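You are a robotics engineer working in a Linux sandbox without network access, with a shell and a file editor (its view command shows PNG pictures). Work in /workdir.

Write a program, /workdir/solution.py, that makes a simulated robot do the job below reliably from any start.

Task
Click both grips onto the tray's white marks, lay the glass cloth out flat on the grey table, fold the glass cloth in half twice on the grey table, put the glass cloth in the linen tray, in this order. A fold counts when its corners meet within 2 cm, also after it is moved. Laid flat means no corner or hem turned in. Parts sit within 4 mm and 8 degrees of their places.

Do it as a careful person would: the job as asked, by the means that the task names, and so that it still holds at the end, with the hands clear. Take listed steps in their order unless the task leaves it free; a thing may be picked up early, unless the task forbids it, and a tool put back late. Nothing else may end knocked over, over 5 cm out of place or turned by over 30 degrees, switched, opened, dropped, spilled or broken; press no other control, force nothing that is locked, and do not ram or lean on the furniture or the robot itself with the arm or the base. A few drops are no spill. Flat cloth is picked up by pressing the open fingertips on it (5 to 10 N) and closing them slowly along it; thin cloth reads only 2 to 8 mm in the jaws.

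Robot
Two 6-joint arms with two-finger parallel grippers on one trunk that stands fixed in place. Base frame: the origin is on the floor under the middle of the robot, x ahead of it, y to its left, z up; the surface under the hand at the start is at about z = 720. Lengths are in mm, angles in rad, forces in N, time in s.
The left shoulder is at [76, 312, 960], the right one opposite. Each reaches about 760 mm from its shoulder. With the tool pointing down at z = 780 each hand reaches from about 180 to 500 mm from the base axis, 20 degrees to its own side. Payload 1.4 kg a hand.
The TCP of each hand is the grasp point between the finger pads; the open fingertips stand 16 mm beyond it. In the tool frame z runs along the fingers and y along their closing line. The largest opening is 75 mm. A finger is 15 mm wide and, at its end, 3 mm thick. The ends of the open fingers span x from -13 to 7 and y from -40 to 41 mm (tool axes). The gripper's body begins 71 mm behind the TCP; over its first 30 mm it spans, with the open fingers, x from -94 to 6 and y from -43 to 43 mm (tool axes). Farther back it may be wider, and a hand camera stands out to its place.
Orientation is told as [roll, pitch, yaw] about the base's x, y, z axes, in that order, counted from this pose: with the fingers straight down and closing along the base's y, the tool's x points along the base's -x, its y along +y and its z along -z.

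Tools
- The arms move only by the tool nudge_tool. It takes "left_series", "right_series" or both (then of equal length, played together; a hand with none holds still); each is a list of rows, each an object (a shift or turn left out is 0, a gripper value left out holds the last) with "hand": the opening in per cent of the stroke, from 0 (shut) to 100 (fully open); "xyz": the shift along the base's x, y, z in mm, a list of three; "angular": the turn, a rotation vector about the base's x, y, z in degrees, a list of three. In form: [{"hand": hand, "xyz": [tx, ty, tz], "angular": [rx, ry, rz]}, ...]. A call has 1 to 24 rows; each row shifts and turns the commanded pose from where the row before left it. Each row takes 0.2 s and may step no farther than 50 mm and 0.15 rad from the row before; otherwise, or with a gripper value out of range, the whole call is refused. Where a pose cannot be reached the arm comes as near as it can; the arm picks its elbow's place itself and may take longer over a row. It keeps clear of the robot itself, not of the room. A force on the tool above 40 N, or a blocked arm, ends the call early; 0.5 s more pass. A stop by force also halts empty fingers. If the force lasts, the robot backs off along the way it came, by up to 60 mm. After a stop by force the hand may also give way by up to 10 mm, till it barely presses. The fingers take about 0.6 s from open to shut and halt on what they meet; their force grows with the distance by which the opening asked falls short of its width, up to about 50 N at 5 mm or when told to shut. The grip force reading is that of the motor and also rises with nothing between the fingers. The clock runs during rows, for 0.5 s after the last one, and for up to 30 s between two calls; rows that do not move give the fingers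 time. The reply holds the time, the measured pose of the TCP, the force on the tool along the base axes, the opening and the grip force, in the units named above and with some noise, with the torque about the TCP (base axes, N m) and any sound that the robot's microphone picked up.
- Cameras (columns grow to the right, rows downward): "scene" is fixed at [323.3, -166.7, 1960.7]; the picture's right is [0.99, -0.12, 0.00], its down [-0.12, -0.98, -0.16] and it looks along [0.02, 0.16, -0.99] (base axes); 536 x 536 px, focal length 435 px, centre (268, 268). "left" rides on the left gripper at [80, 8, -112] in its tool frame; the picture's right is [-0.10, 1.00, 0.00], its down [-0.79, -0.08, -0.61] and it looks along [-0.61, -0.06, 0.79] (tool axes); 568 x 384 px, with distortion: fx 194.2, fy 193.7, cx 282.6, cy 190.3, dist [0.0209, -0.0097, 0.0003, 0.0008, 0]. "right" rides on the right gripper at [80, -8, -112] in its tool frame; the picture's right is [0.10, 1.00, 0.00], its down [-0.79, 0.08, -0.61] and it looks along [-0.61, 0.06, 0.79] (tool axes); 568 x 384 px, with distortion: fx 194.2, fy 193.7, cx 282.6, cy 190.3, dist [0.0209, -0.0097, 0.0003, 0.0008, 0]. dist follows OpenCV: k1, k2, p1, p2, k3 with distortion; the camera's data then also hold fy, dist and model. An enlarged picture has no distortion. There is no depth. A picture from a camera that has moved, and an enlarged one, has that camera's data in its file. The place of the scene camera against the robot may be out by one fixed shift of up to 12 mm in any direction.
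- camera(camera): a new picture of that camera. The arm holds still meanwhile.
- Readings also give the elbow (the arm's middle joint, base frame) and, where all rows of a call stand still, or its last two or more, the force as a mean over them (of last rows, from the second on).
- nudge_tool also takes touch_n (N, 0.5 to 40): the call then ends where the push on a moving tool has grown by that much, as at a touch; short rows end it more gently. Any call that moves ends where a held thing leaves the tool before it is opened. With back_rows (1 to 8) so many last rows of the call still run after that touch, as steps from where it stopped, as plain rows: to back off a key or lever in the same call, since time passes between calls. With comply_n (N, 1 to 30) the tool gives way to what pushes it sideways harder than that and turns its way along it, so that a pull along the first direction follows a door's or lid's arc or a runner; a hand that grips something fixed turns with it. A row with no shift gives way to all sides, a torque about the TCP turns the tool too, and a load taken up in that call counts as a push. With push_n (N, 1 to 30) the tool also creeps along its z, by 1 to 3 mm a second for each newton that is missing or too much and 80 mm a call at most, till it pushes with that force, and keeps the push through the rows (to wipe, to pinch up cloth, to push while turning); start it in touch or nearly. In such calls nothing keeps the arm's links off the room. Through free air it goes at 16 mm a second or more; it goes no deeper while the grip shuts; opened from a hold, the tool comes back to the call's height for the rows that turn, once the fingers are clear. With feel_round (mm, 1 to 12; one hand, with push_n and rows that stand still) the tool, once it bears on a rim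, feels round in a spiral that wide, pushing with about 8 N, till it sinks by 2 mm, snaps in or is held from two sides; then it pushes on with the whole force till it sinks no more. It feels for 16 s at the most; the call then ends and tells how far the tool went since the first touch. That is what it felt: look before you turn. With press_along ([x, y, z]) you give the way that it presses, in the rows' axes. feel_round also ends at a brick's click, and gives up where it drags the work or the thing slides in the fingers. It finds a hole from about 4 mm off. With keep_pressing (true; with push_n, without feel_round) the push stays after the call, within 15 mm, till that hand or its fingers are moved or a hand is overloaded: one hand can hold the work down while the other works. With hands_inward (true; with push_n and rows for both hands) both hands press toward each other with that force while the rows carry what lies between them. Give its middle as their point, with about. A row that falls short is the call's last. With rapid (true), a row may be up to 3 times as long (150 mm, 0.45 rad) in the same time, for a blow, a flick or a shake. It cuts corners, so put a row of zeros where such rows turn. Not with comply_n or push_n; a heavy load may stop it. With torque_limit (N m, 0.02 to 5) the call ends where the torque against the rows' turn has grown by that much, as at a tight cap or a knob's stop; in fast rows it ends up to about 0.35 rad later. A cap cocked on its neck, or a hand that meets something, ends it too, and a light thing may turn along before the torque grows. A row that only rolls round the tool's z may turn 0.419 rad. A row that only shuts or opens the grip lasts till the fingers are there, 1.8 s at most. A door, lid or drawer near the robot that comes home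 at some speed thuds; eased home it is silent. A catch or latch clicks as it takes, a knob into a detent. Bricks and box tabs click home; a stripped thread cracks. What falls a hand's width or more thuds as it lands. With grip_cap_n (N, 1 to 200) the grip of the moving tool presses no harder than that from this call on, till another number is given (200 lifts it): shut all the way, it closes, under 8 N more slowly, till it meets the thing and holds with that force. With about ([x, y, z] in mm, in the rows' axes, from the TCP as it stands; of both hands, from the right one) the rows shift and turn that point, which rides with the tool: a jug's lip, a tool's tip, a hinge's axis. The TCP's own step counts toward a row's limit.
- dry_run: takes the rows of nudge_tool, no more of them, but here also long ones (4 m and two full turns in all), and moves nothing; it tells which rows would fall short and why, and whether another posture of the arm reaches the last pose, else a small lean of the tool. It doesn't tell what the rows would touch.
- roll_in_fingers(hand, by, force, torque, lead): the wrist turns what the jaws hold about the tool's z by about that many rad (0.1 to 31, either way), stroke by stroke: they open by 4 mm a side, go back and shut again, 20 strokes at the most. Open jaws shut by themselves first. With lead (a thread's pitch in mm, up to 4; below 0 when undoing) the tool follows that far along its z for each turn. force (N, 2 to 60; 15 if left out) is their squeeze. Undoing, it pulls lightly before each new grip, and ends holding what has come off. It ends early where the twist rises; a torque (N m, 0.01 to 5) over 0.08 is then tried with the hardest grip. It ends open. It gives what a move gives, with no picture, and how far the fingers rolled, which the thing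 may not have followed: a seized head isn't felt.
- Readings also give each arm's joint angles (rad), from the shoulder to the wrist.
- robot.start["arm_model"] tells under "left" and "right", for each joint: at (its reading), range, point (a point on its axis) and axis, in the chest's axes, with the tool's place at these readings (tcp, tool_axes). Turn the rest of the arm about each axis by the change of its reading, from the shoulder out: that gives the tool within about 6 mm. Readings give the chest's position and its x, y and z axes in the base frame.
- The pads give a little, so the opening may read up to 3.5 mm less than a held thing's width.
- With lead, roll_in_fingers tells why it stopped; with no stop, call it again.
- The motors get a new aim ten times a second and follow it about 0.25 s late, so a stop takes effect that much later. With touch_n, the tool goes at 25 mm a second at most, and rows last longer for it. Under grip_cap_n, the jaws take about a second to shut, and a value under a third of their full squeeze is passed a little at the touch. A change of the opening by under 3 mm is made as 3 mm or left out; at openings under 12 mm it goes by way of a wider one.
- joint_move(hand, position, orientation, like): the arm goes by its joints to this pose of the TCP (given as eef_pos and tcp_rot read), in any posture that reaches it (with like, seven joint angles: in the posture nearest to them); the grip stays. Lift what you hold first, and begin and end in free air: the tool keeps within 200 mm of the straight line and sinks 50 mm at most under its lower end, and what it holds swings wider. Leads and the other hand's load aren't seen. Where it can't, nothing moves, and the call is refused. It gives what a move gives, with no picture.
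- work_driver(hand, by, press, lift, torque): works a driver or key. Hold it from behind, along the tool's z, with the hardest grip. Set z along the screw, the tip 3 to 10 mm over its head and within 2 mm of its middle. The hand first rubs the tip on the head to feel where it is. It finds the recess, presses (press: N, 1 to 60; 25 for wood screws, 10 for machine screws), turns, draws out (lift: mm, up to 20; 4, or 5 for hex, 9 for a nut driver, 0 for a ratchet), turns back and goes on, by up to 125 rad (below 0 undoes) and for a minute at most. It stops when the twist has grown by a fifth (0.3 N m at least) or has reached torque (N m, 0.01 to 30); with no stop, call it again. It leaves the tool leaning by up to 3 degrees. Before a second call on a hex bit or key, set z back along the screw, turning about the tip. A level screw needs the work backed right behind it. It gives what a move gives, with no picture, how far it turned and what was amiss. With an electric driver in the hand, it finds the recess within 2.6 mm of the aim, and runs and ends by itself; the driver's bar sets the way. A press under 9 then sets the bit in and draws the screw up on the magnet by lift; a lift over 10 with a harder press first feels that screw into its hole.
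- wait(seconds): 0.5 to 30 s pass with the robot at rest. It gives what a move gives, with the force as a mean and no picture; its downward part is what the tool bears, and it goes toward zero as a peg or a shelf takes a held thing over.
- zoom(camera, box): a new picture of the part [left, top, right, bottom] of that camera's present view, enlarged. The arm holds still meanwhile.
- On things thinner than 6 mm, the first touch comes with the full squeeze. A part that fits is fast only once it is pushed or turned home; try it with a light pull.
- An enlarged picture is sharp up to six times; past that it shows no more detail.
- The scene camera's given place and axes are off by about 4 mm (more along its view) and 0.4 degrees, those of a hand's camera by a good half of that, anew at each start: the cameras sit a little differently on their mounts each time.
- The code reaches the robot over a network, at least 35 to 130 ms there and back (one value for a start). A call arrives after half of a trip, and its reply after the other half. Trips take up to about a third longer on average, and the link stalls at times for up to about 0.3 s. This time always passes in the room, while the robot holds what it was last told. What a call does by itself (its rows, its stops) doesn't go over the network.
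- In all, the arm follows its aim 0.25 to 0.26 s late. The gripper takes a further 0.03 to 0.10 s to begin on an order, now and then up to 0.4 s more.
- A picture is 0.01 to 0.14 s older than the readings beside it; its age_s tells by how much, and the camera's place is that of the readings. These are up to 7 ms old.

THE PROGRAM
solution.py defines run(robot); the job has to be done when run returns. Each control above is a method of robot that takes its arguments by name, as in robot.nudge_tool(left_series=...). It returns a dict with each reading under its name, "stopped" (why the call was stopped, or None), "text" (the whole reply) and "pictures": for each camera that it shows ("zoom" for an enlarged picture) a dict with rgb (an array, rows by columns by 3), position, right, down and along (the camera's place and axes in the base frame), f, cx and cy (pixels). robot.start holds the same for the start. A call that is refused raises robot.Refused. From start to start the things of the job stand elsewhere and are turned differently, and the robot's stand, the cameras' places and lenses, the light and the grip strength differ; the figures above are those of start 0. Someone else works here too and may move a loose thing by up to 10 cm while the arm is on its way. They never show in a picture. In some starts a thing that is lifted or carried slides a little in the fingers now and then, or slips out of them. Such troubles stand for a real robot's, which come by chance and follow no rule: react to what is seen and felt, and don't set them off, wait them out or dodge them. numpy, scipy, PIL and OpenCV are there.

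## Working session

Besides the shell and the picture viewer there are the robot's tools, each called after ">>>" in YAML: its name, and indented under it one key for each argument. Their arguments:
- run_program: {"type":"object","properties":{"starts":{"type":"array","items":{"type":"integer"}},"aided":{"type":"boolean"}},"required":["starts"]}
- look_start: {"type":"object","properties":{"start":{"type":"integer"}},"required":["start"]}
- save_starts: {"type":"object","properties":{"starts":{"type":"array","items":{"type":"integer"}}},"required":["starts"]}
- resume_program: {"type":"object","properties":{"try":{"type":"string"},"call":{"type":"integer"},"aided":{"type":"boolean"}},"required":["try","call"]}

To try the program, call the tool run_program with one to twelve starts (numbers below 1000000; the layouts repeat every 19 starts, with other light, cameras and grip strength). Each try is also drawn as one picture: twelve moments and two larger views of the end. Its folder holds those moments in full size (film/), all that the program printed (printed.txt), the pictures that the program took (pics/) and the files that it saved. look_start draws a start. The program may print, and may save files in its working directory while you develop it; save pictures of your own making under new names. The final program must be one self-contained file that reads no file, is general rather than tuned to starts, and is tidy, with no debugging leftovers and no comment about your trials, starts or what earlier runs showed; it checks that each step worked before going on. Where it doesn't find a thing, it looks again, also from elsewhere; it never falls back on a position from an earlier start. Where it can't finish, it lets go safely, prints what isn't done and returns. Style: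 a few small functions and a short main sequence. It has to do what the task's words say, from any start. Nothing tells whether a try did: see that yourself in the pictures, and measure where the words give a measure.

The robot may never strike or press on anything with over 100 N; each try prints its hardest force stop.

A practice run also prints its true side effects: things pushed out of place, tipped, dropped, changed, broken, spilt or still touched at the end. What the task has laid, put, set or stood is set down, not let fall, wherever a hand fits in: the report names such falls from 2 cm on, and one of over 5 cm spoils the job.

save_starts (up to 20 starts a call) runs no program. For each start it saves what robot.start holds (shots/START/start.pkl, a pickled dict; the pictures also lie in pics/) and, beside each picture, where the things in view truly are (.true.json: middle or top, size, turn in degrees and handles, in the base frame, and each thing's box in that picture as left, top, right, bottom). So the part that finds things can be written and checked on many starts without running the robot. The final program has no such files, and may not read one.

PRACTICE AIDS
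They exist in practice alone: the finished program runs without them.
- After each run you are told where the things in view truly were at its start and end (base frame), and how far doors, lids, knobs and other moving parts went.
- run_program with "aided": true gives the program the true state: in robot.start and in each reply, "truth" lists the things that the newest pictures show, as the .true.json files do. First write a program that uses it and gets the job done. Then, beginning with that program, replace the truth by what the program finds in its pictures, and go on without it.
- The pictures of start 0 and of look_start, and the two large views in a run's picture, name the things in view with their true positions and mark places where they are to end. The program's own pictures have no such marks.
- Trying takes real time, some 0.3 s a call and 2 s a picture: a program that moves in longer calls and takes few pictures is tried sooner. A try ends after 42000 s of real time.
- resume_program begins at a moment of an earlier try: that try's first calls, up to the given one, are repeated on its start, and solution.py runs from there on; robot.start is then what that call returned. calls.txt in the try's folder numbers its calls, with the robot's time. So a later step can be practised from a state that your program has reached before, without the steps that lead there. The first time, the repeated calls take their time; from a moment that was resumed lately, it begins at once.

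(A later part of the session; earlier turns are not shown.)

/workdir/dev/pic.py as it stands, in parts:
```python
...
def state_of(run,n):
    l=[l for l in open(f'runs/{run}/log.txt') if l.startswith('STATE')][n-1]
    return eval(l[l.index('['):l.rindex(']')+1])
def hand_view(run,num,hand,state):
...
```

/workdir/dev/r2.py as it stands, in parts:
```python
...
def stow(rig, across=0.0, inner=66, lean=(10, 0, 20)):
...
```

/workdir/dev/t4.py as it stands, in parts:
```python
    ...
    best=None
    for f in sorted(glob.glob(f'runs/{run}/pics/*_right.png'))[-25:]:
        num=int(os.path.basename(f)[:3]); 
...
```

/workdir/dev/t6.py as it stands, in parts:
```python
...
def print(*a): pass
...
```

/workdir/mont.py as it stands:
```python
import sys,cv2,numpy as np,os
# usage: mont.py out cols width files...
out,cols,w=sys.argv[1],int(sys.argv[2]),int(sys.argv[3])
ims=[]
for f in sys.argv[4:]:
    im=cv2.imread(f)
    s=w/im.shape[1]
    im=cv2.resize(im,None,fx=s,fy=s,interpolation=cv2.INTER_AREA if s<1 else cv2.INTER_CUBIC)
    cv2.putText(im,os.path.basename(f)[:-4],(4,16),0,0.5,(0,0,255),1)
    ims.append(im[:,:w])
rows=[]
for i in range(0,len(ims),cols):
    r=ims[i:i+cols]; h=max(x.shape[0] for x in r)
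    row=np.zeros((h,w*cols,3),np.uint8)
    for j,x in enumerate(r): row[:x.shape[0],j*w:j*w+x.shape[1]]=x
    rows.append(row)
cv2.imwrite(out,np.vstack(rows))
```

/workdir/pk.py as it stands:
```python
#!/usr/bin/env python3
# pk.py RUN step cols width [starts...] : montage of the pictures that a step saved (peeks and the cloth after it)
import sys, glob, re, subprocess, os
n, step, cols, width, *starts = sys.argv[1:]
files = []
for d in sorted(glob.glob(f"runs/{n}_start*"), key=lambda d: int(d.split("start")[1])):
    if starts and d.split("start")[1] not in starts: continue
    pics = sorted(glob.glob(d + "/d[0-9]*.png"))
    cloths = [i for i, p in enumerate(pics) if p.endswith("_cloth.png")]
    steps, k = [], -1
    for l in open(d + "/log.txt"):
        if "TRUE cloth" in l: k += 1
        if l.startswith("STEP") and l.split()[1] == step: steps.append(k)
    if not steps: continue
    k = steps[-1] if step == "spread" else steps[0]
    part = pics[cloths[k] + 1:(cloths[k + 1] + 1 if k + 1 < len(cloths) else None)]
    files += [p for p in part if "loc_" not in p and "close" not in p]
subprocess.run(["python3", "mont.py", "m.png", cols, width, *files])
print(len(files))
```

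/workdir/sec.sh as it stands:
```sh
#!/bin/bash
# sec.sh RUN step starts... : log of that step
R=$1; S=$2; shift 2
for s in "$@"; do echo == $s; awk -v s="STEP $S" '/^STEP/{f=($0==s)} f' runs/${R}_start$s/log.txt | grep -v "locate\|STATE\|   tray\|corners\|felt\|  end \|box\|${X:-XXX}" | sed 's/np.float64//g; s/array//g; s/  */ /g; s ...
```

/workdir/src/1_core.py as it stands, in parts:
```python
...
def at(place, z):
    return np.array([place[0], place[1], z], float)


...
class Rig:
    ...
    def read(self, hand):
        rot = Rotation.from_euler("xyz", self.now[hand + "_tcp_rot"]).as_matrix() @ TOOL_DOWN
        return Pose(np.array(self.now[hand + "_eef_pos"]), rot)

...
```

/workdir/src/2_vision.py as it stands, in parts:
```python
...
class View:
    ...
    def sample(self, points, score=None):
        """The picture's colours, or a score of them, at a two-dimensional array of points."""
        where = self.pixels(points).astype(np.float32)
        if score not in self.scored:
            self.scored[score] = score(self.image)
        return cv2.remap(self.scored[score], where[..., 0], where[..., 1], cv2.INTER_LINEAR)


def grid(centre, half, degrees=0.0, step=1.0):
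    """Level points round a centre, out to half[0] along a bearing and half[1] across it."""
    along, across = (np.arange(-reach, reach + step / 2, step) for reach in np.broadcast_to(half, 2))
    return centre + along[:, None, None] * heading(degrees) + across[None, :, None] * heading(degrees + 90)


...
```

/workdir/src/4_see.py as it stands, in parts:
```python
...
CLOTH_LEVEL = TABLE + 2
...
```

```bash
cd /workdir; X="peek pressed\|peek gathered\|shut" ./sec.sh 157 fold2 45 59 60 61 62 63 66 67 | grep -v "top stripe\|holding\|T \[" | cut -c1-150
```

```text
== 45
STEP fold2
 peek pinched [4.0] [[434, -295, 760]] c0 [336 161 723] 0-3 [-30 493 0] 1-2 [-21 492 0] 0-1 [-8 4 2] 3-2 [1 3 2]
 lower -1.5 held 10.8
 at -62 excess 8.0
 lower -2.0 held 10.8
 at -50 excess 5.0
 lower -0.8 held 10.8
 at -42 excess 5.0
 lower 2.5 held 10.8
 at -35 excess 3.0
 lower -1.3 held 10.8
 at -28 excess -2.0
 askew 2.7
 askew open 2.0
== 59
STEP fold2
 peek pinched [4.1] [[432, -297, 754]] c0 [358 170 722] 0-3 [ -9 489 -7] 1-2 [ -8 489 -2] 0-1 [-9 1 1] 3-2 [-8 1 6]
 lower 8.5 held 9.7
 at -62 excess 6.0
 lower 5.3 held 9.7
 at -53 excess 5.0
 lower -1.5 held 9.7
 at -46 excess -0.0
 lower 1.0 held 9.7
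 askew -3.3
 askew open 1.6
== 60
STEP fold2
 peek pinched [4.2] [[434, -308, 758]] c0 [343 156 722] 0-3 [-10 492 -7] 1-2 [-13 493 -5] 0-1 [-8 2 1] 3-2 [-11 3 3]
 lower 5.2 held 12.9
 at -62 excess 8.0
 lower 1.8 held 12.9
 at -50 excess 4.0
 lower 0.1 held 12.9
 at -43 excess 4.0
 lower 1.8 held 12.9
 at -36 excess -1.0
 lower 3.6 held 12.9
 askew 8.8
 askew 1.4
 askew open 25.5
== 61
STEP fold2
 peek pinched [5.0] [[430, -346, 756]] c0 [348 112 721] 0-3 [ -5 491 0] 1-2 [ -2 492 0] 0-1 [-15 1 0] 3-2 [-12 2 0]
 lower -4.0 held 13.6
 at -62 excess 5.0
 lower 3.4 held 13.6
 at -54 excess 4.0
 lower 0.2 held 13.6
 at -48 excess 4.0
 lower 0.2 held 13.6
 at -40 excess -1.0
 lower -0.1 held 13.6
 askew -5.2
 askew -2.1
 askew open -2.4
 note: 345.2 ["right hand out of reach, approached as far as the arm can: row 1 (row 1: the arm can't take that pose from this posture; short by 12.0 
== 62
STEP fold2
 peek pinched [4.0] [[434, -356, 757]] c0 [348 105 723] 0-3 [-11 487 -2] 1-2 [-14 483 -1] 0-1 [-9 4 2] 3-2 [-12 0 3]
 lower 4.5 held 9.0
 at -62 excess 8.0
 lower -2.0 held 9.0
 at -50 excess 3.0
 lower 0.5 held 9.0
 at -43 excess 3.0
 lower -1.0 held 9.0
 at -36 excess 2.0
 lower 0.5 held 9.0
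 askew 0.9
 askew open -1.9
== 63
STEP fold2
 peek pinched [4.4] [[435, -271, 758]] c0 [362 188 723] 0-3 [-15 491 -6] 1-2 [-10 493 -4] 0-1 [-15 0 2] 3-2 [-10 2 4]
 lower -1.7 held 12.4
 at -62 excess 5.0
 lower 3.4 held 12.4
 at -55 excess 5.0
 lower -0.1 held 12.4
 at -47 excess 4.0
 at -40 excess -10.0
 askew 6.9
 askew 0.2
 askew open -0.1
== 66
STEP fold2
 peek pinched [5.0] [[436, -410, 755]] c0 [346 55 723] 0-3 [-13 489 2] 1-2 [-12 492 0] 0-1 [-7 -1 2] 3-2 [-6 2 0]
 lower -1.2 held 9.7
 at -62 excess 15.0
 lower -2.7 held 9.7
 at -40 excess 5.0
 lower -0.9 held 9.7
 at -32 excess 3.0
 at -25 excess -4.0
 askew -10.1
 askew -1.3
 askew open -2.1
== 67
STEP fold2
 peek pinched [4.6] [[431, -273, 756]] c0 [357 182 721] 0-3 [-19 486 -3] 1-2 [ -5 489 -5] 0-1 [-21 1 0] 3-2 [-7 4 -2]
 lower 1.8 held 16.0
 at -62 excess 3.0
 lower 0.8 held 16.0
 at -55 excess 2.0
 lower 1.5 held 16.0
 askew -6.4
 askew 4.7
 askew -2.8
 askew open -2.4
```

```bash
cd /workdir && ./pk.py 157 stow 6 330 67 66 62 45; ./sec.sh 157 stow 67 66 62 45 | grep -v holding; ./sec.sh 157 slide 67 66 62 45 | grep -v holding
```

```text
24
== 67
STEP stow
 lean 15
 peek under [[339, 523, 728]] c0 [293 541 686] 0-3 [ 6 -11 -7] 1-2 [ 18 -25 -23] 0-1 [-16 12 -1] 3-2 [ -4 -2 -17]
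 peek up [[341, 523, 761]] c0 [299 561 714] 0-3 [ 6 -2 -1] 1-2 [ 16 -22 -34] 0-1 [-10 26 26] 3-2 [ 0 6 -7]
 peek shut 4.8 [[338, 538, 742]] c0 [331 537 698] 0-3 [ 21 -22 -14] 1-2 [ 18 -27 -39] 0-1 [16 5 10] 3-2 [ 13 0 -15]
 peek hang [[480, 394, 988]] c0 [531 427 974] 0-3 [ 19 -30 -12] 1-2 [ 75 -45 -243] 0-1 [ 7 25 219] 3-2 [ 63 10 -12]
 peek low [[708, 394, 762]] c0 [760 435 761] 0-3 [ 14 -13 -18] 1-2 [-110 -57 -25] 0-1 [190 48 32] 3-2 [66 4 25]
 T [[783, 446, 726], [570, 387, 730], [772, 464, 729], [785, 458, 727]] 0.24 771.0  [221.1 216.2 14.5 12.2 21.3 226.4] {}
== 66
STEP stow
 lean 10
 peek under [[339, 359, 727]] c0 [269 384 721] 0-3 [ -1 -15 10] 1-2 [ 16 -41 8] 0-1 [-21 27 0] 3-2 [-4 1 -2]
 peek up [[339, 360, 763]] c0 [270 384 719] 0-3 [ -1 -20 -12] 1-2 [ 16 -46 -15] 0-1 [-20 27 -2] 3-2 [-3 1 -5]
 peek shut 3.2 [[334, 376, 742]] c0 [272 387 730] 0-3 [ -1 -17 -7] 1-2 [ 15 -39 -34] 0-1 [-19 30 9] 3-2 [ -3 8 -18]
 peek hang [[466, 246, 988]] c0 [451 316 988] 0-3 [ 12 -2 -16] 1-2 [ 62 -10 -39] 0-1 [-40 15 27] 3-2 [10 7 4]
 peek low [[693, 242, 758]] c0 [702 314 764] 0-3 [18 -4 -9] 1-2 [ 45 -16 -39] 0-1 [-15 16 36] 3-2 [12 4 6]
 T [[724, 314, 742], [716, 300, 726], [732, 314, 749], [735, 316, 747]] 0.26 749.0  [22.7 31.3 4.1 12.2 10.6 32.5] {}
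== 62
STEP stow
 lean 10
 peek under [[338, 414, 728]] c0 [261 448 702] 0-3 [ 3 -6 -11] 1-2 [ 5 -10 -16] 0-1 [-8 8 0] 3-2 [-6 4 -5]
 peek up [[339, 416, 762]] c0 [266 453 718] 0-3 [ 5 -1 -1] 1-2 [ 9 -3 -16] 0-1 [-8 7 9] 3-2 [-4 5 -6]
 peek shut 3.0 [[336, 431, 743]] c0 [285 452 714] 0-3 [ 19 -3 -18] 1-2 [ 23 -2 -38] 0-1 [-3 5 7] 3-2 [ 1 6 -13]
 peek hang [[483, 300, 988]] c0 [519 338 979] 0-3 [ 50 -35 -20] 1-2 [ 57 -46 -25] 0-1 [-2 10 5] 3-2 [ 5 -1 0]
 peek low [[710, 306, 762]] c0 [735 364 744] 0-3 [ 33 -18 -33] 1-2 [ 35 -24 -42] 0-1 [ 2 4 14] 3-2 [ 4 -2 5]
 T [[749, 375, 730], [734, 364, 726], [740, 384, 733], [744, 384, 729]] 0.25 750.0  [19. 22. 5.7 10.3 13.1 22.6] {}
== 45
STEP stow
 lean 10
 peek under [[339, 478, 727]] c0 [261 494 712] 0-3 [ 6 -7 4] 1-2 [ 4 -17 -6] 0-1 [-7 8 1] 3-2 [-9 -2 -9]
 peek up [[339, 477, 761]] c0 [263 496 716] 0-3 [ 4 -8 2] 1-2 [ 3 -15 -8] 0-1 [-6 8 2] 3-2 [-7 1 -8]
 peek shut 4.6 [[338, 493, 741]] c0 [267 498 724] 0-3 [ 2 -8 0] 1-2 [ 1 -12 -12] 0-1 [-5 7 5] 3-2 [-6 3 -7]
 peek hang [[469, 365, 987]] c0 [461 428 987] 0-3 [35 3 -8] 1-2 [ 46 4 -14] 0-1 [-11 6 5] 3-2 [ 0 7 -1]
 peek low [[699, 363, 758]] c0 [706 422 765] 0-3 [ 22 -10 -3] 1-2 [ 37 -10 -15] 0-1 [-10 6 15] 3-2 [5 6 3]
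 T [[735, 426, 728], [728, 421, 726], [738, 427, 733], [743, 433, 728]] 0.27 745.0  [ 8.8 13.6 9.3 10.6 5.9 19.3] {}
== 67
STEP slide
 miss [6.1 5.2 0. ]
 miss [4.4 2.9 0. ]
 miss [4. 2.6 0. ]
 T [[292, 541, 686], [309, 536, 688], [290, 555, 710], [284, 556, 698]] 0.25 742.0  [17.8 34.7 13.5 20.8 27.9 33.5] {}
== 66
STEP slide
 miss [1.2 8.7 0. ]
 miss [2.4 0.3 0. ]
 T [[269, 384, 721], [290, 357, 721], [274, 398, 713], [270, 399, 711]] 0.27 740.0  [34.2 44.7 4.6 18.1 16.9 47.6] {}
== 62
STEP slide
 miss [1.6 6.9 0. ]
 miss [1.5 1.2 0. ]
 T [[260, 447, 702], [269, 439, 701], [263, 450, 718], [257, 454, 713]] 0.25 732.0  [12.1 21.1 8.8 13.4 16.6 22.6] {}
== 45
STEP slide
 miss [ 2.4 10.4 0. ]
 miss [1.8 1.3 0. ]
 T [[261, 494, 712], [268, 486, 711], [264, 503, 717], [255, 501, 708]] 0.26 739.0  [10.7 18.5 12.9 10. 10.7 20.1] {}
```

View /workdir/m.png

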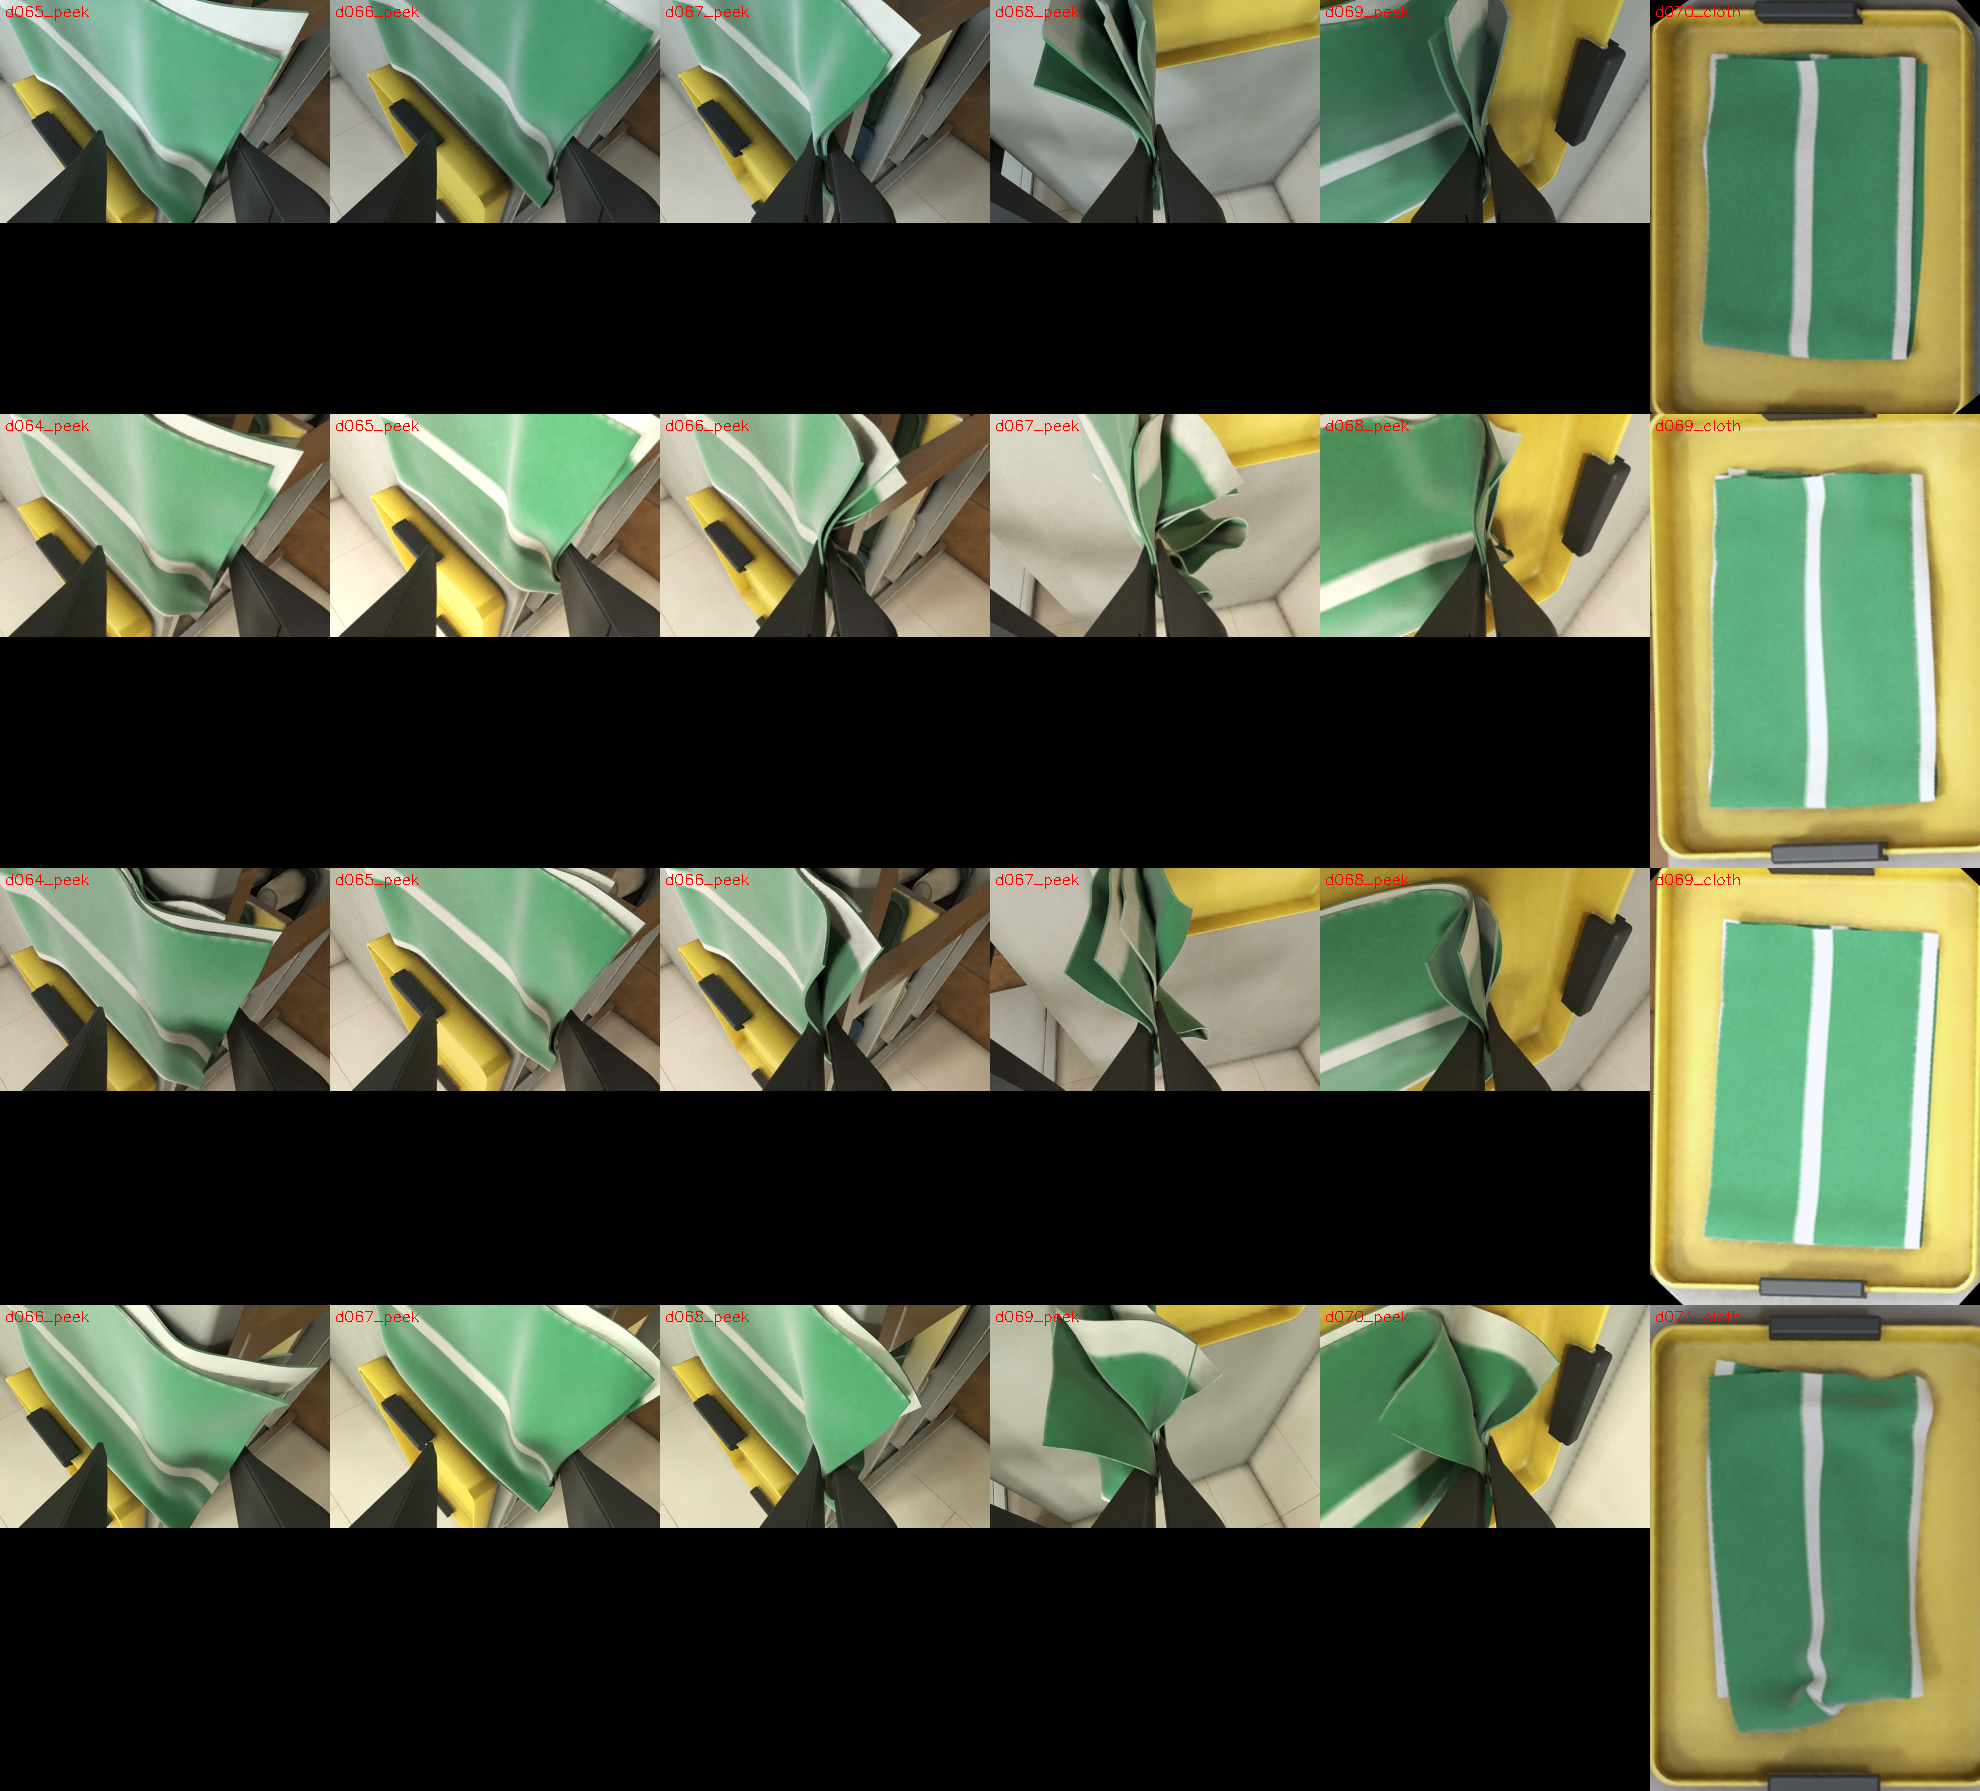

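```bash
cd /workdir && for s in 45 59 60 61 62 63 66 67; do echo "== $s $(grep edges runs/157_start$s/log.txt)"; awk '/STEP uncurl/{f=1} f' runs/157_start$s/log.txt | grep "box\|TRUE cloth\|  end \|STEP" | head -9 | cut -c1-125; done; python3 mont.py m.png 4 480 $(for s in 67 66 62 45; do ls runs/157_start$s/d*_cloth.png | tail -4 | head -2; done)
```

```text
== 45    edges 479.80915907944177 [(157.0, 464.0)]
STEP uncurl
      end [-12   0   0   0   0 -12  -2  -2  -4  -5  -6]
   TRUE cloth [[335, 150, 722], [343, 144, 721], [339, 157, 726], [329, 158, 722]] 0.26 739.0 01,12,23,30,02,13: [10.  14.5 1
   box [429.2  50.  722. ] [252.1 165.6] 2.0 folds 3 edge 479.80915907944177
STEP slide
      end [-18   0  -2  -2  -2  -6  -6  -7  -7  -7 -28]
   TRUE cloth [[261, 494, 712], [268, 486, 711], [264, 503, 717], [255, 501, 708]] 0.26 739.0 01,12,23,30,02,13: [10.7 18.5 1
   box [349.8 393.5 722. ] [252.9 166.2] -0.8 folds 3 edge 479.80915907944177
STEP stow
== 59    edges 470.3876560037886 [(157.0, 464.0)]
STEP uncurl
      end [-1 -1 -1 -1 -1 -2 -1 -3 -4 -5]
   TRUE cloth [[361, 182, 723], [369, 179, 721], [374, 194, 729], [369, 194, 723]] 0.25 738.0 01,12,23,30,02,13: [ 8.8 17.7  
   box [428.8  68.6 722. ] [250.4 156.1] -1.3 folds 3 edge 470.3876560037886
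STEP slide
      end [-1 -1 -1 -2 -2 -3 -4 -4 -4 -3]
   TRUE cloth [[278, 491, 711], [286, 487, 711], [292, 505, 710], [287, 503, 706]] 0.25 738.0 01,12,23,30,02,13: [ 8.9 19.   
   box [345.8 380.8 722. ] [241.4 156. ] -0.9 folds 3 edge 470.3876560037886
STEP stow
== 60    edges 471.262830298733 [(207.0, 464.0)]
STEP uncurl
      end [-11   0  -1  -2  -6  -7  -3  -1  -1  -1]
   TRUE cloth [[339, 168, 723], [346, 165, 721], [348, 174, 727], [344, 182, 721]] 0.25 739.0 01,12,23,30,02,13: [ 7.9 11.  1
   box [424.4  53.5 722. ] [249.3 157.4] -0.9 folds 3 edge 471.262830298733
STEP slide
      end [-30   0  -1  -3  -6  -4  -2  -1  -1  -7]
   TRUE cloth [[264, 496, 712], [271, 491, 710], [273, 503, 712], [268, 503, 701]] 0.26 738.0 01,12,23,30,02,13: [ 8.8 12.3 1
   box [348.  380.5 722. ] [241. 158.] 0.0 folds 3 edge 471.262830298733
STEP stow
== 61    edges 427.2308820387027 [(157.0, 414.0)]
STEP uncurl
      end [-14  -2  -2  -2  -2 -16  -1  -1  -1  -2  -7]
   TRUE cloth [[343, 102, 721], [358, 101, 721], [343, 111, 724], [334, 113, 721]] 0.26 744.0 01,12,23,30,02,13: [15.  18.3  
   box [432.9   0.6 722. ] [252.2 167.2] 2.6 folds 3 edge 427.2308820387027
STEP slide
      end [-38  -1  -1  -1  -1  -6  -2  -3  -5  -5  -7]
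   TRUE cloth [[266, 436, 720], [282, 433, 720], [267, 445, 721], [258, 446, 716]] 0.26 744.0 01,12,23,30,02,13: [16.3 19.2 1
   box [351.  330.7 722. ] [252.3 166.1] 1.1 folds 3 edge 427.2308820387027
STEP stow
== 62    edges 417.51142096020885 [(207.0, 414.0)]
STEP uncurl
      end [ -2  -1   0  -2  -2 -17  -3  -3  -2  -2 -26]
   TRUE cloth [[342, 91, 724], [351, 87, 721], [345, 87, 729], [339, 90, 725]] 0.26 736.0 01,12,23,30,02,13: [10.3 10.   7.8 
   box [435.6 -26.9 722. ] [249.4 168.3] 2.2 folds 3 edge 417.51142096020885
STEP slide
      end [-24  -1  -1  -2  -3  -9  -5  -5  -6  -6 -11]
   TRUE cloth [[260, 447, 702], [269, 439, 701], [263, 450, 718], [257, 454, 713]] 0.25 732.0 01,12,23,30,02,13: [12.1 21.1  
   box [350.1 324.3 722. ] [241.1 167.5] -1.0 folds 3 edge 417.51142096020885
STEP stow
== 63    edges 526.339971920478 [(157.0, 514.0)]
STEP uncurl
      end [-24   0  -2  -4  -4 -10  -3  -2  -2  -4  -8]
   TRUE cloth [[363, 184, 722], [378, 180, 721], [360, 200, 723], [354, 202, 721]] 0.26 741.0 01,12,23,30,02,13: [15.6 27.   
   box [431.7  89.8 722. ] [256.7 168.9] 2.1 folds 3 edge 526.339971920478
STEP slide
      end [-24   0  -2  -4  -4  -8  -7  -8  -9  -9 -10]
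   TRUE cloth [[296, 540, 710], [310, 534, 711], [294, 554, 703], [289, 548, 694]] 0.26 740.0 01,12,23,30,02,13: [15.3 26.8 1
   box [354.  441.2 722. ] [259.4 168.5] -2.6 folds 3 edge 526.339971920478
STEP stow
== 66    edges 361.58612608101487 [(257.0, 364.0)]
STEP uncurl
      end [-17  -2  -2  -3  -2 -11  -1  -1  -1  -1 -33]
   TRUE cloth [[341, 46, 730], [351, 29, 721], [345, 64, 727], [341, 63, 724]] 0.26 741.0 01,12,23,30,02,13: [21.7 36.   5.1 
   box [422.1 -60.8 722. ] [249.6 156.3] 1.9 folds 3 edge 361.58612608101487
STEP slide
      end [-30   0  -1  -3  -3  -5  -7  -7  -8  -8]
   TRUE cloth [[269, 384, 721], [290, 357, 721], [274, 398, 713], [270, 399, 711]] 0.27 740.0 01,12,23,30,02,13: [34.2 44.7  
   box [349.5 268.  722. ] [242. 155.] 0.0 folds 3 edge 361.58612608101487
STEP stow
== 67    edges 525.2052044438108 [(157.0, 514.0)]
STEP uncurl
      end [-5 -1 -2 -2 -2 -1 -1 -1  0 -3]
   TRUE cloth [[352, 174, 721], [372, 173, 721], [353, 167, 733], [345, 173, 724]] 0.26 742.0 01,12,23,30,02,13: [20.  23.3 1
   box [428.5  60.5 722. ] [246.3 164.1] 3.7 folds 3 edge 525.2052044438108
STEP slide
      end [-3 -1 -1 -1 -1 -1 -2 -2 -2 -3]
   TRUE cloth [[292, 541, 686], [309, 536, 688], [290, 555, 710], [284, 556, 698]] 0.25 742.0 01,12,23,30,02,13: [17.8 34.7 1
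   box [351.9 439.6 722. ] [248.2 162.7] -2.5 folds 3 edge 525.2052044438108
STEP stow
```

View /workdir/m.png

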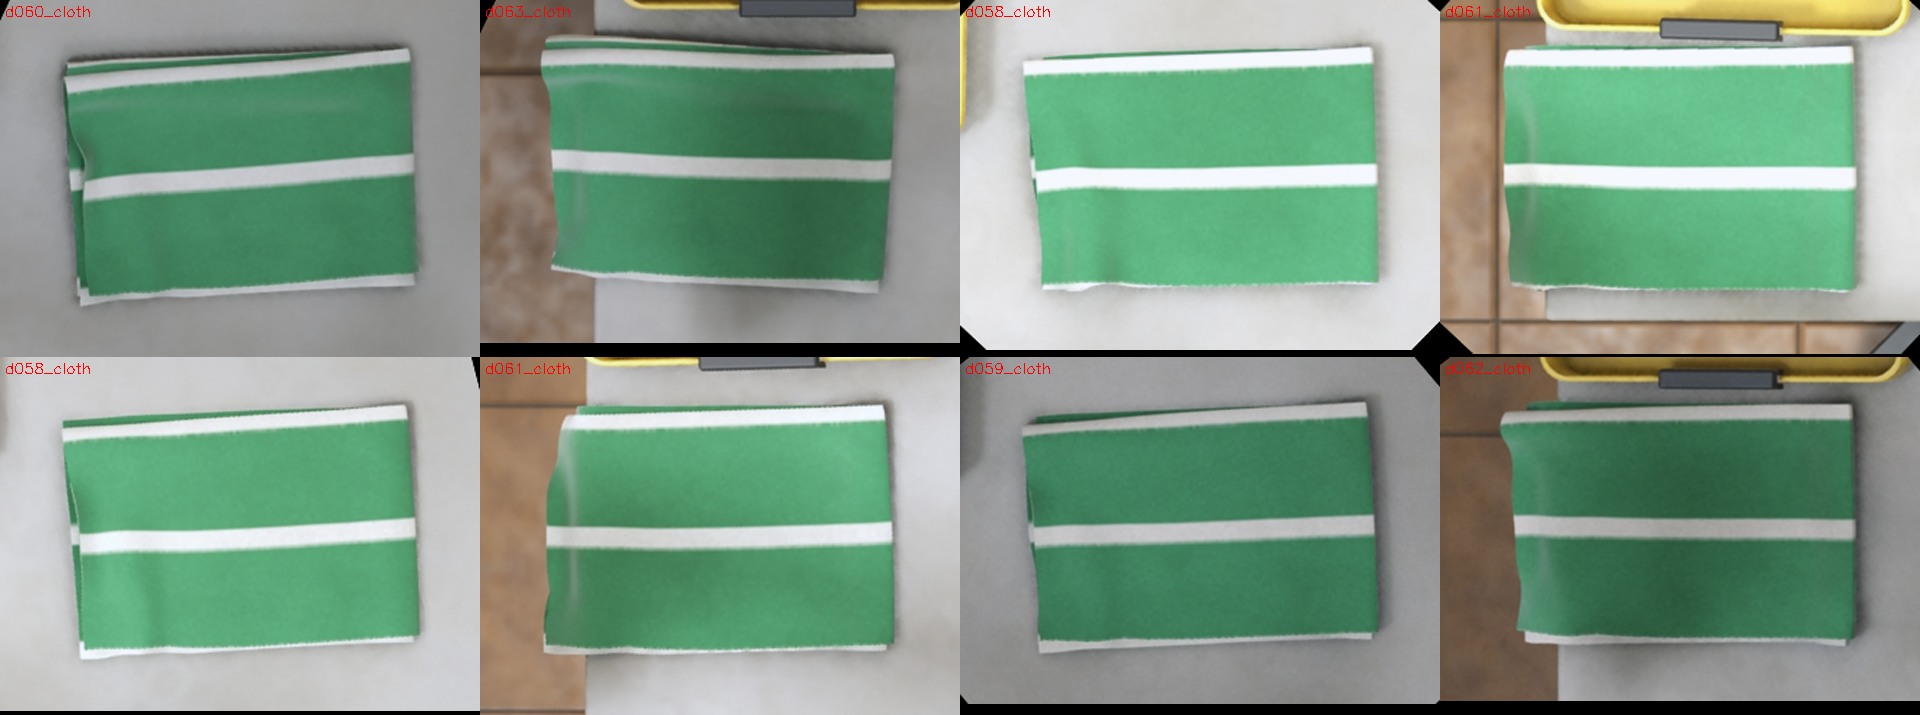

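```bash
cd /workdir && cat dev/pic.py dev/off.py; ls runs/157_start45/pics | wc -l; ls runs/157_start45/pics | tail -5; cat runs/157_start45/pics/$(ls runs/157_start45/pics | grep right.json | tail -1); cat dev/t6.py | head -50
```

```text
# offline: a hand picture of a run, placed with the calibration of a STATE line
exec(open('/workdir/dev/off.py').read())
def load(path):
    p=json.load(open(path[:-4]+'.json')); p['rgb']=cv2.imread(path)[:,:,::-1].copy()
    return p
def state_of(run,n):
    l=[l for l in open(f'runs/{run}/log.txt') if l.startswith('STATE')][n-1]
    return eval(l[l.index('['):l.rindex(']')+1])
def hand_view(run,num,hand,state):
    rig=fake(int(run.split('start')[1])); restore(rig,state)
    v=View(load(f'runs/{run}/pics/{num:03d}_{hand}.png'))
    s=1 if hand=='left' else -1
    cam=np.array([[-0.10*s,1,0],[-0.79,-0.08*s,-0.61],[-0.61,-0.06*s,0.79]]).T
    u,_,vt=np.linalg.svd(v.axes@cam.T); rot=u@vt
    read=Pose(v.centre-rot@[80,8*s,-112],rot)
    j=rig.arms[hand].solve(read)[0]; e=rig.error(hand,j)
    v=v.moved(read.pos,np.r_[read.rot@rig.mount[hand],0,0,0]).moved(read.pos,e)
    return v,Pose(read.pos+e[:3],turn(e[3:])@read.rot)
# offline helper: load the sources with a fake robot made from a saved start
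import sys,pickle,json,glob,builtins,os
os.chdir('/workdir')
for f in ('1_core','0_dev','2_vision','3_tray','4_see','5_cloth','6_main'): exec(open(f'src/{f}.py').read())
def save(*a): pass
class Fake:
    def __init__(s,n): s.start=pickle.load(open(f'shots/{n}/start.pkl','rb'))
def fake(n):
    rig=Rig(Fake(n)); rig.look=lambda c,h: rig.scene
    rig.truth=json.load(open(glob.glob(f'shots/{n}/pics/*scene.true.json')[0]))['things']
    return rig
358
538_zoom.png
539_zoom.json
539_zoom.png
540_zoom.json
540_zoom.png
{"position": [306.1, 116.3, 838.5], "right": [-0.0697, 0.9919, 0.1069], "down": [0.6041, -0.0433, 0.7957], "along": [0.7939, 0.1199, -0.5962], "f": 194.2, "cx": 282.6, "cy": 190.3, "fy": 193.7, "dist": [0.0209, -0.0097, 0.0003, 0.0008, 0], "model": "radial", "age_s": 0.092}exec(open('/workdir/dev/pic.py').read())
import builtins
def true_corners(r): pass
def print(*a): pass
P=builtins.print
# every close picture of the cloth in the runs
for run in sorted(glob.glob('runs/156_start*')+glob.glob('runs/148_start*')):
    rig=fake(int(run.split('start')[1])); k=0
    zs=sorted(glob.glob(f'{run}/pics/*zoom.png'))
    for a,z in zip(zs,zs[1:]):
        pa,p=json.load(open(a[:-4]+'.json')),json.load(open(z[:-4]+'.json'))
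        if abs(p['position'][2]-1960)>200 or abs(pa['position'][2]-1960)>200 or int(z[-12:-9])!=int(a[-12:-9])+1 or pa['f']>800: continue
        v=View(load(z)); views=[View(load(a)),v]; rig.look=lambda c,h: views.pop(0)
        try: c=Cloth(rig)
        except Trouble as e: continue
        if c.size[0]<100: continue
        k+=1
        if k>3: break
        if c.measures(FLAT,16):
            print=lambda *a: P('    ',str(a[1])[:120]) if 'shows' in a[0] else None
            try: P(run[5:],z[-12:],'flat',lies_flat(rig,c))
            except AttributeError: P(run[5:],'needs hand')
            print=lambda *a: None
        else:
            q=near_pair(c); P(run[5:],z[-12:],c.size,q and {h:(round(float(x.score),2),x.place[:2].astype(int).tolist(),int(x.inward)) for h,x in q.items()})
```

```bash
cd /workdir && cat > dev/t7.py <<'EOF'
exec(open('/workdir/dev/pic.py').read())
P=builtins.print
rows=[]
for s in (45,59,60,61,62,63,66,67):
    run=f'157_start{s}'
    L=open(f'runs/{run}/log.txt').read().split('\n')
    k=[i for i,l in enumerate(L) if l.startswith('STEP fold2')][0]
    n=sum(l.startswith('STATE') for l in L[:k])+1
    st=state_of(run,n)
    fs=sorted(glob.glob(f'runs/{run}/pics/*_right.png'))[-14:]
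    out=[]
    for f in fs:
        v,p=hand_view(run,int(f[-13:-10]),'right',st)
        if p.pos[1]>-60 and p.pos[2]<810:
            pts=grid(at(p.pos,CLOTH_LEVEL),(130,110),0,0.5)
            im=v.sample(pts)[::-1,::-1].copy()
            cv2.line(im,(220,0),(220,520),(255,0,0),1); cv2.line(im,(0,260),(440,260),(255,0,0),1)
            cv2.putText(im,f'{s} {p.pos.astype(int)}',(5,20),0,0.6,(255,255,0),2)
            out.append(im)
    rows.append(np.hstack([out[0],out[-3],out[-2],out[-1]]))
a=np.hstack([np.vstack(rows[:4]),np.vstack(rows[4:])])
cv2.imwrite('m.png',cv2.resize(np.clip(a,0,255).astype(np.uint8)[:,:,::-1],None,fx=0.56,fy=0.56,interpolation=cv2.INTER_AREA))
EOF
python3 dev/t7.py
```

```text
Traceback (most recent call last):
  File "/workdir/dev/t7.py", line 13, in <module>
    v,p=hand_view(run,int(f[-13:-10]),'right',st)
        ~~~~~~~~~^^^^^^^^^^^^^^^^^^^^^^^^^^^^^^^^
  File "<string>", line 10, in hand_view
  File "<string>", line 9, in fake
  File "<string>", line 7, in __init__
FileNotFoundError: [Errno 2] No such file or directory: 'shots/60/start.pkl'
```

View /workdir/m.png

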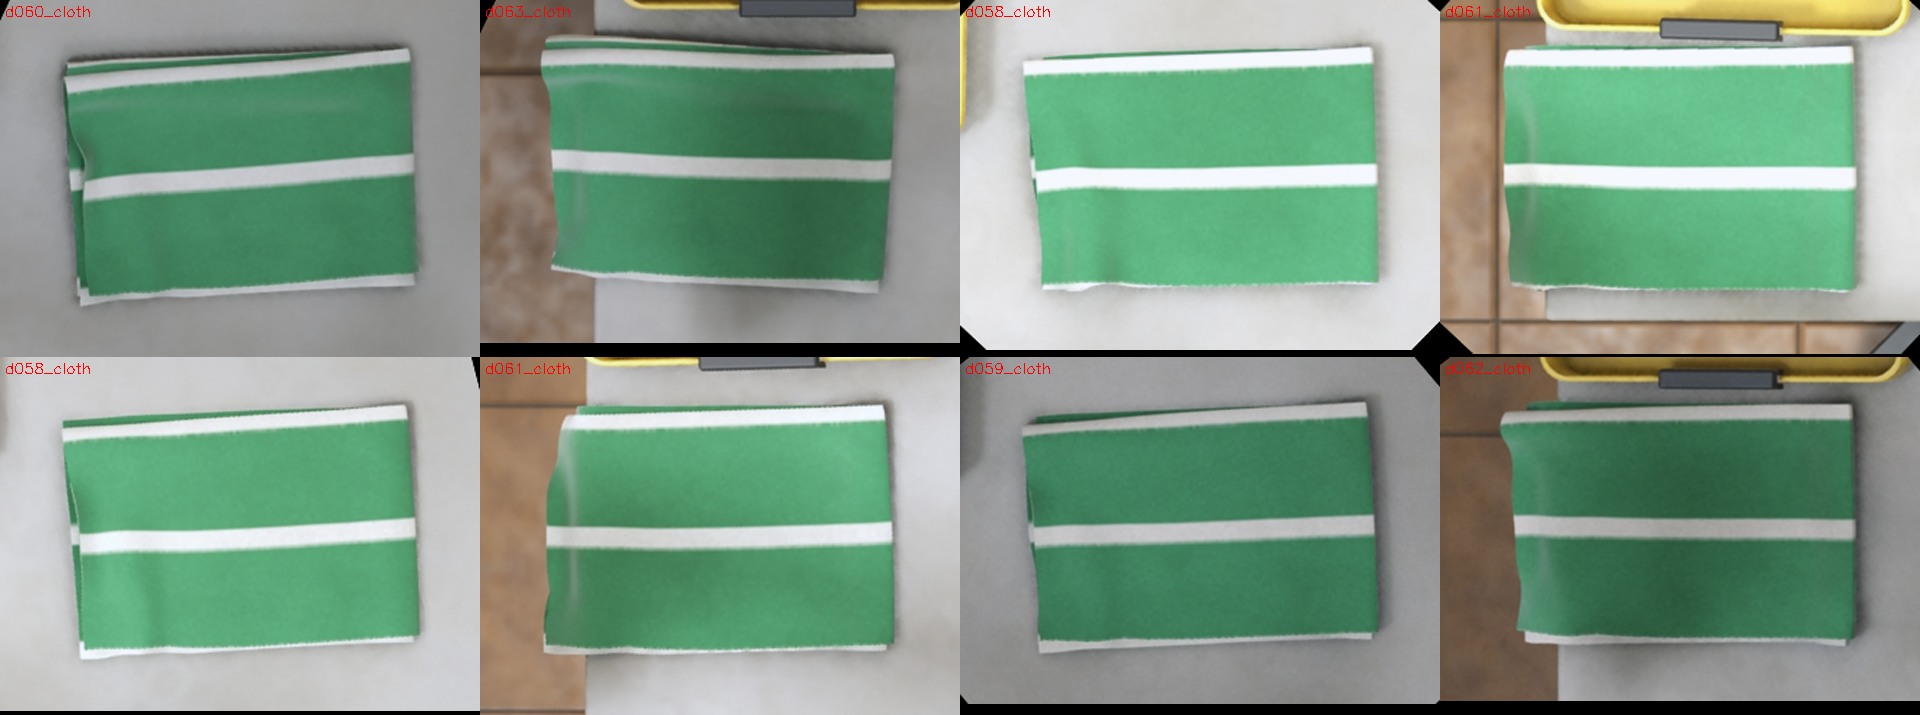

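```bash
cd /workdir && sed -i 's/^def fake(n):/def fake(n):\n    n = n if n < 60 else n % 19/' dev/off.py && python3 dev/t7.py
```

```text
(no output)
```

View /workdir/m.png

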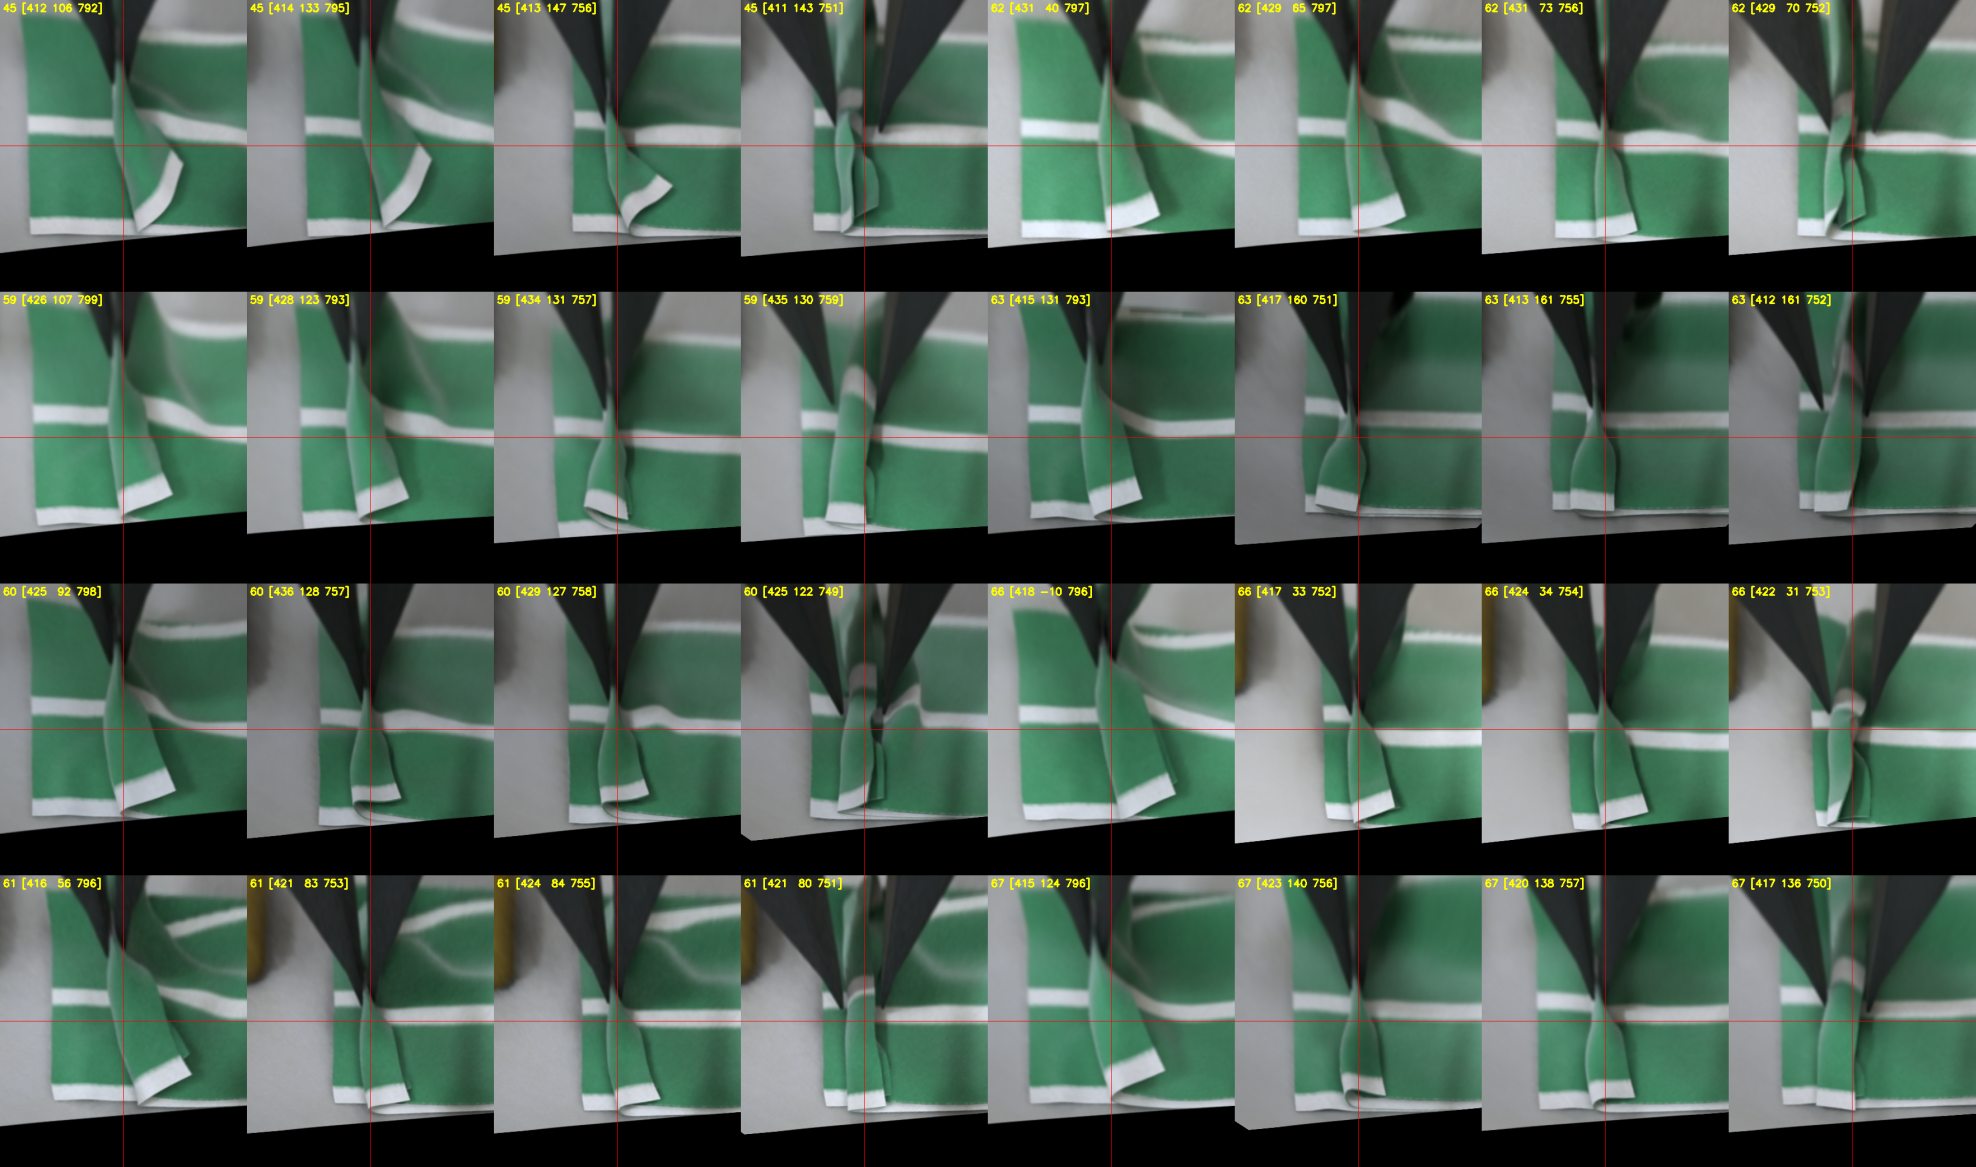

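```bash
cd /workdir
for r in 157 156 148; do for d in runs/${r}_start*; do echo "${d#runs/} $(awk '/STEP fold1/{f=1} /STEP fold2/{f=0} f' $d/log.txt | grep 'peek hang\|TRUE cloth' | head -2 | sed 's/.*0-1 \[/0-1 [/; s/  */ /g' | cut -c1-75 | tr '\n' ' ')"; done; done | grep 0-1 | python3 -c "
import sys,re,numpy as np
for l in sys.stdin:
    try: c=np.array(eval(l[l.index('[['):l.index(']]')+2]))
    except: continue
    print(l[:l.index('TRUE')], '->', c[0]-c[1], c[3]-c[2])
"; ./pk.py 157 fold1 6 320 67 61 45 >/dev/null
```

```text
(no output)
```

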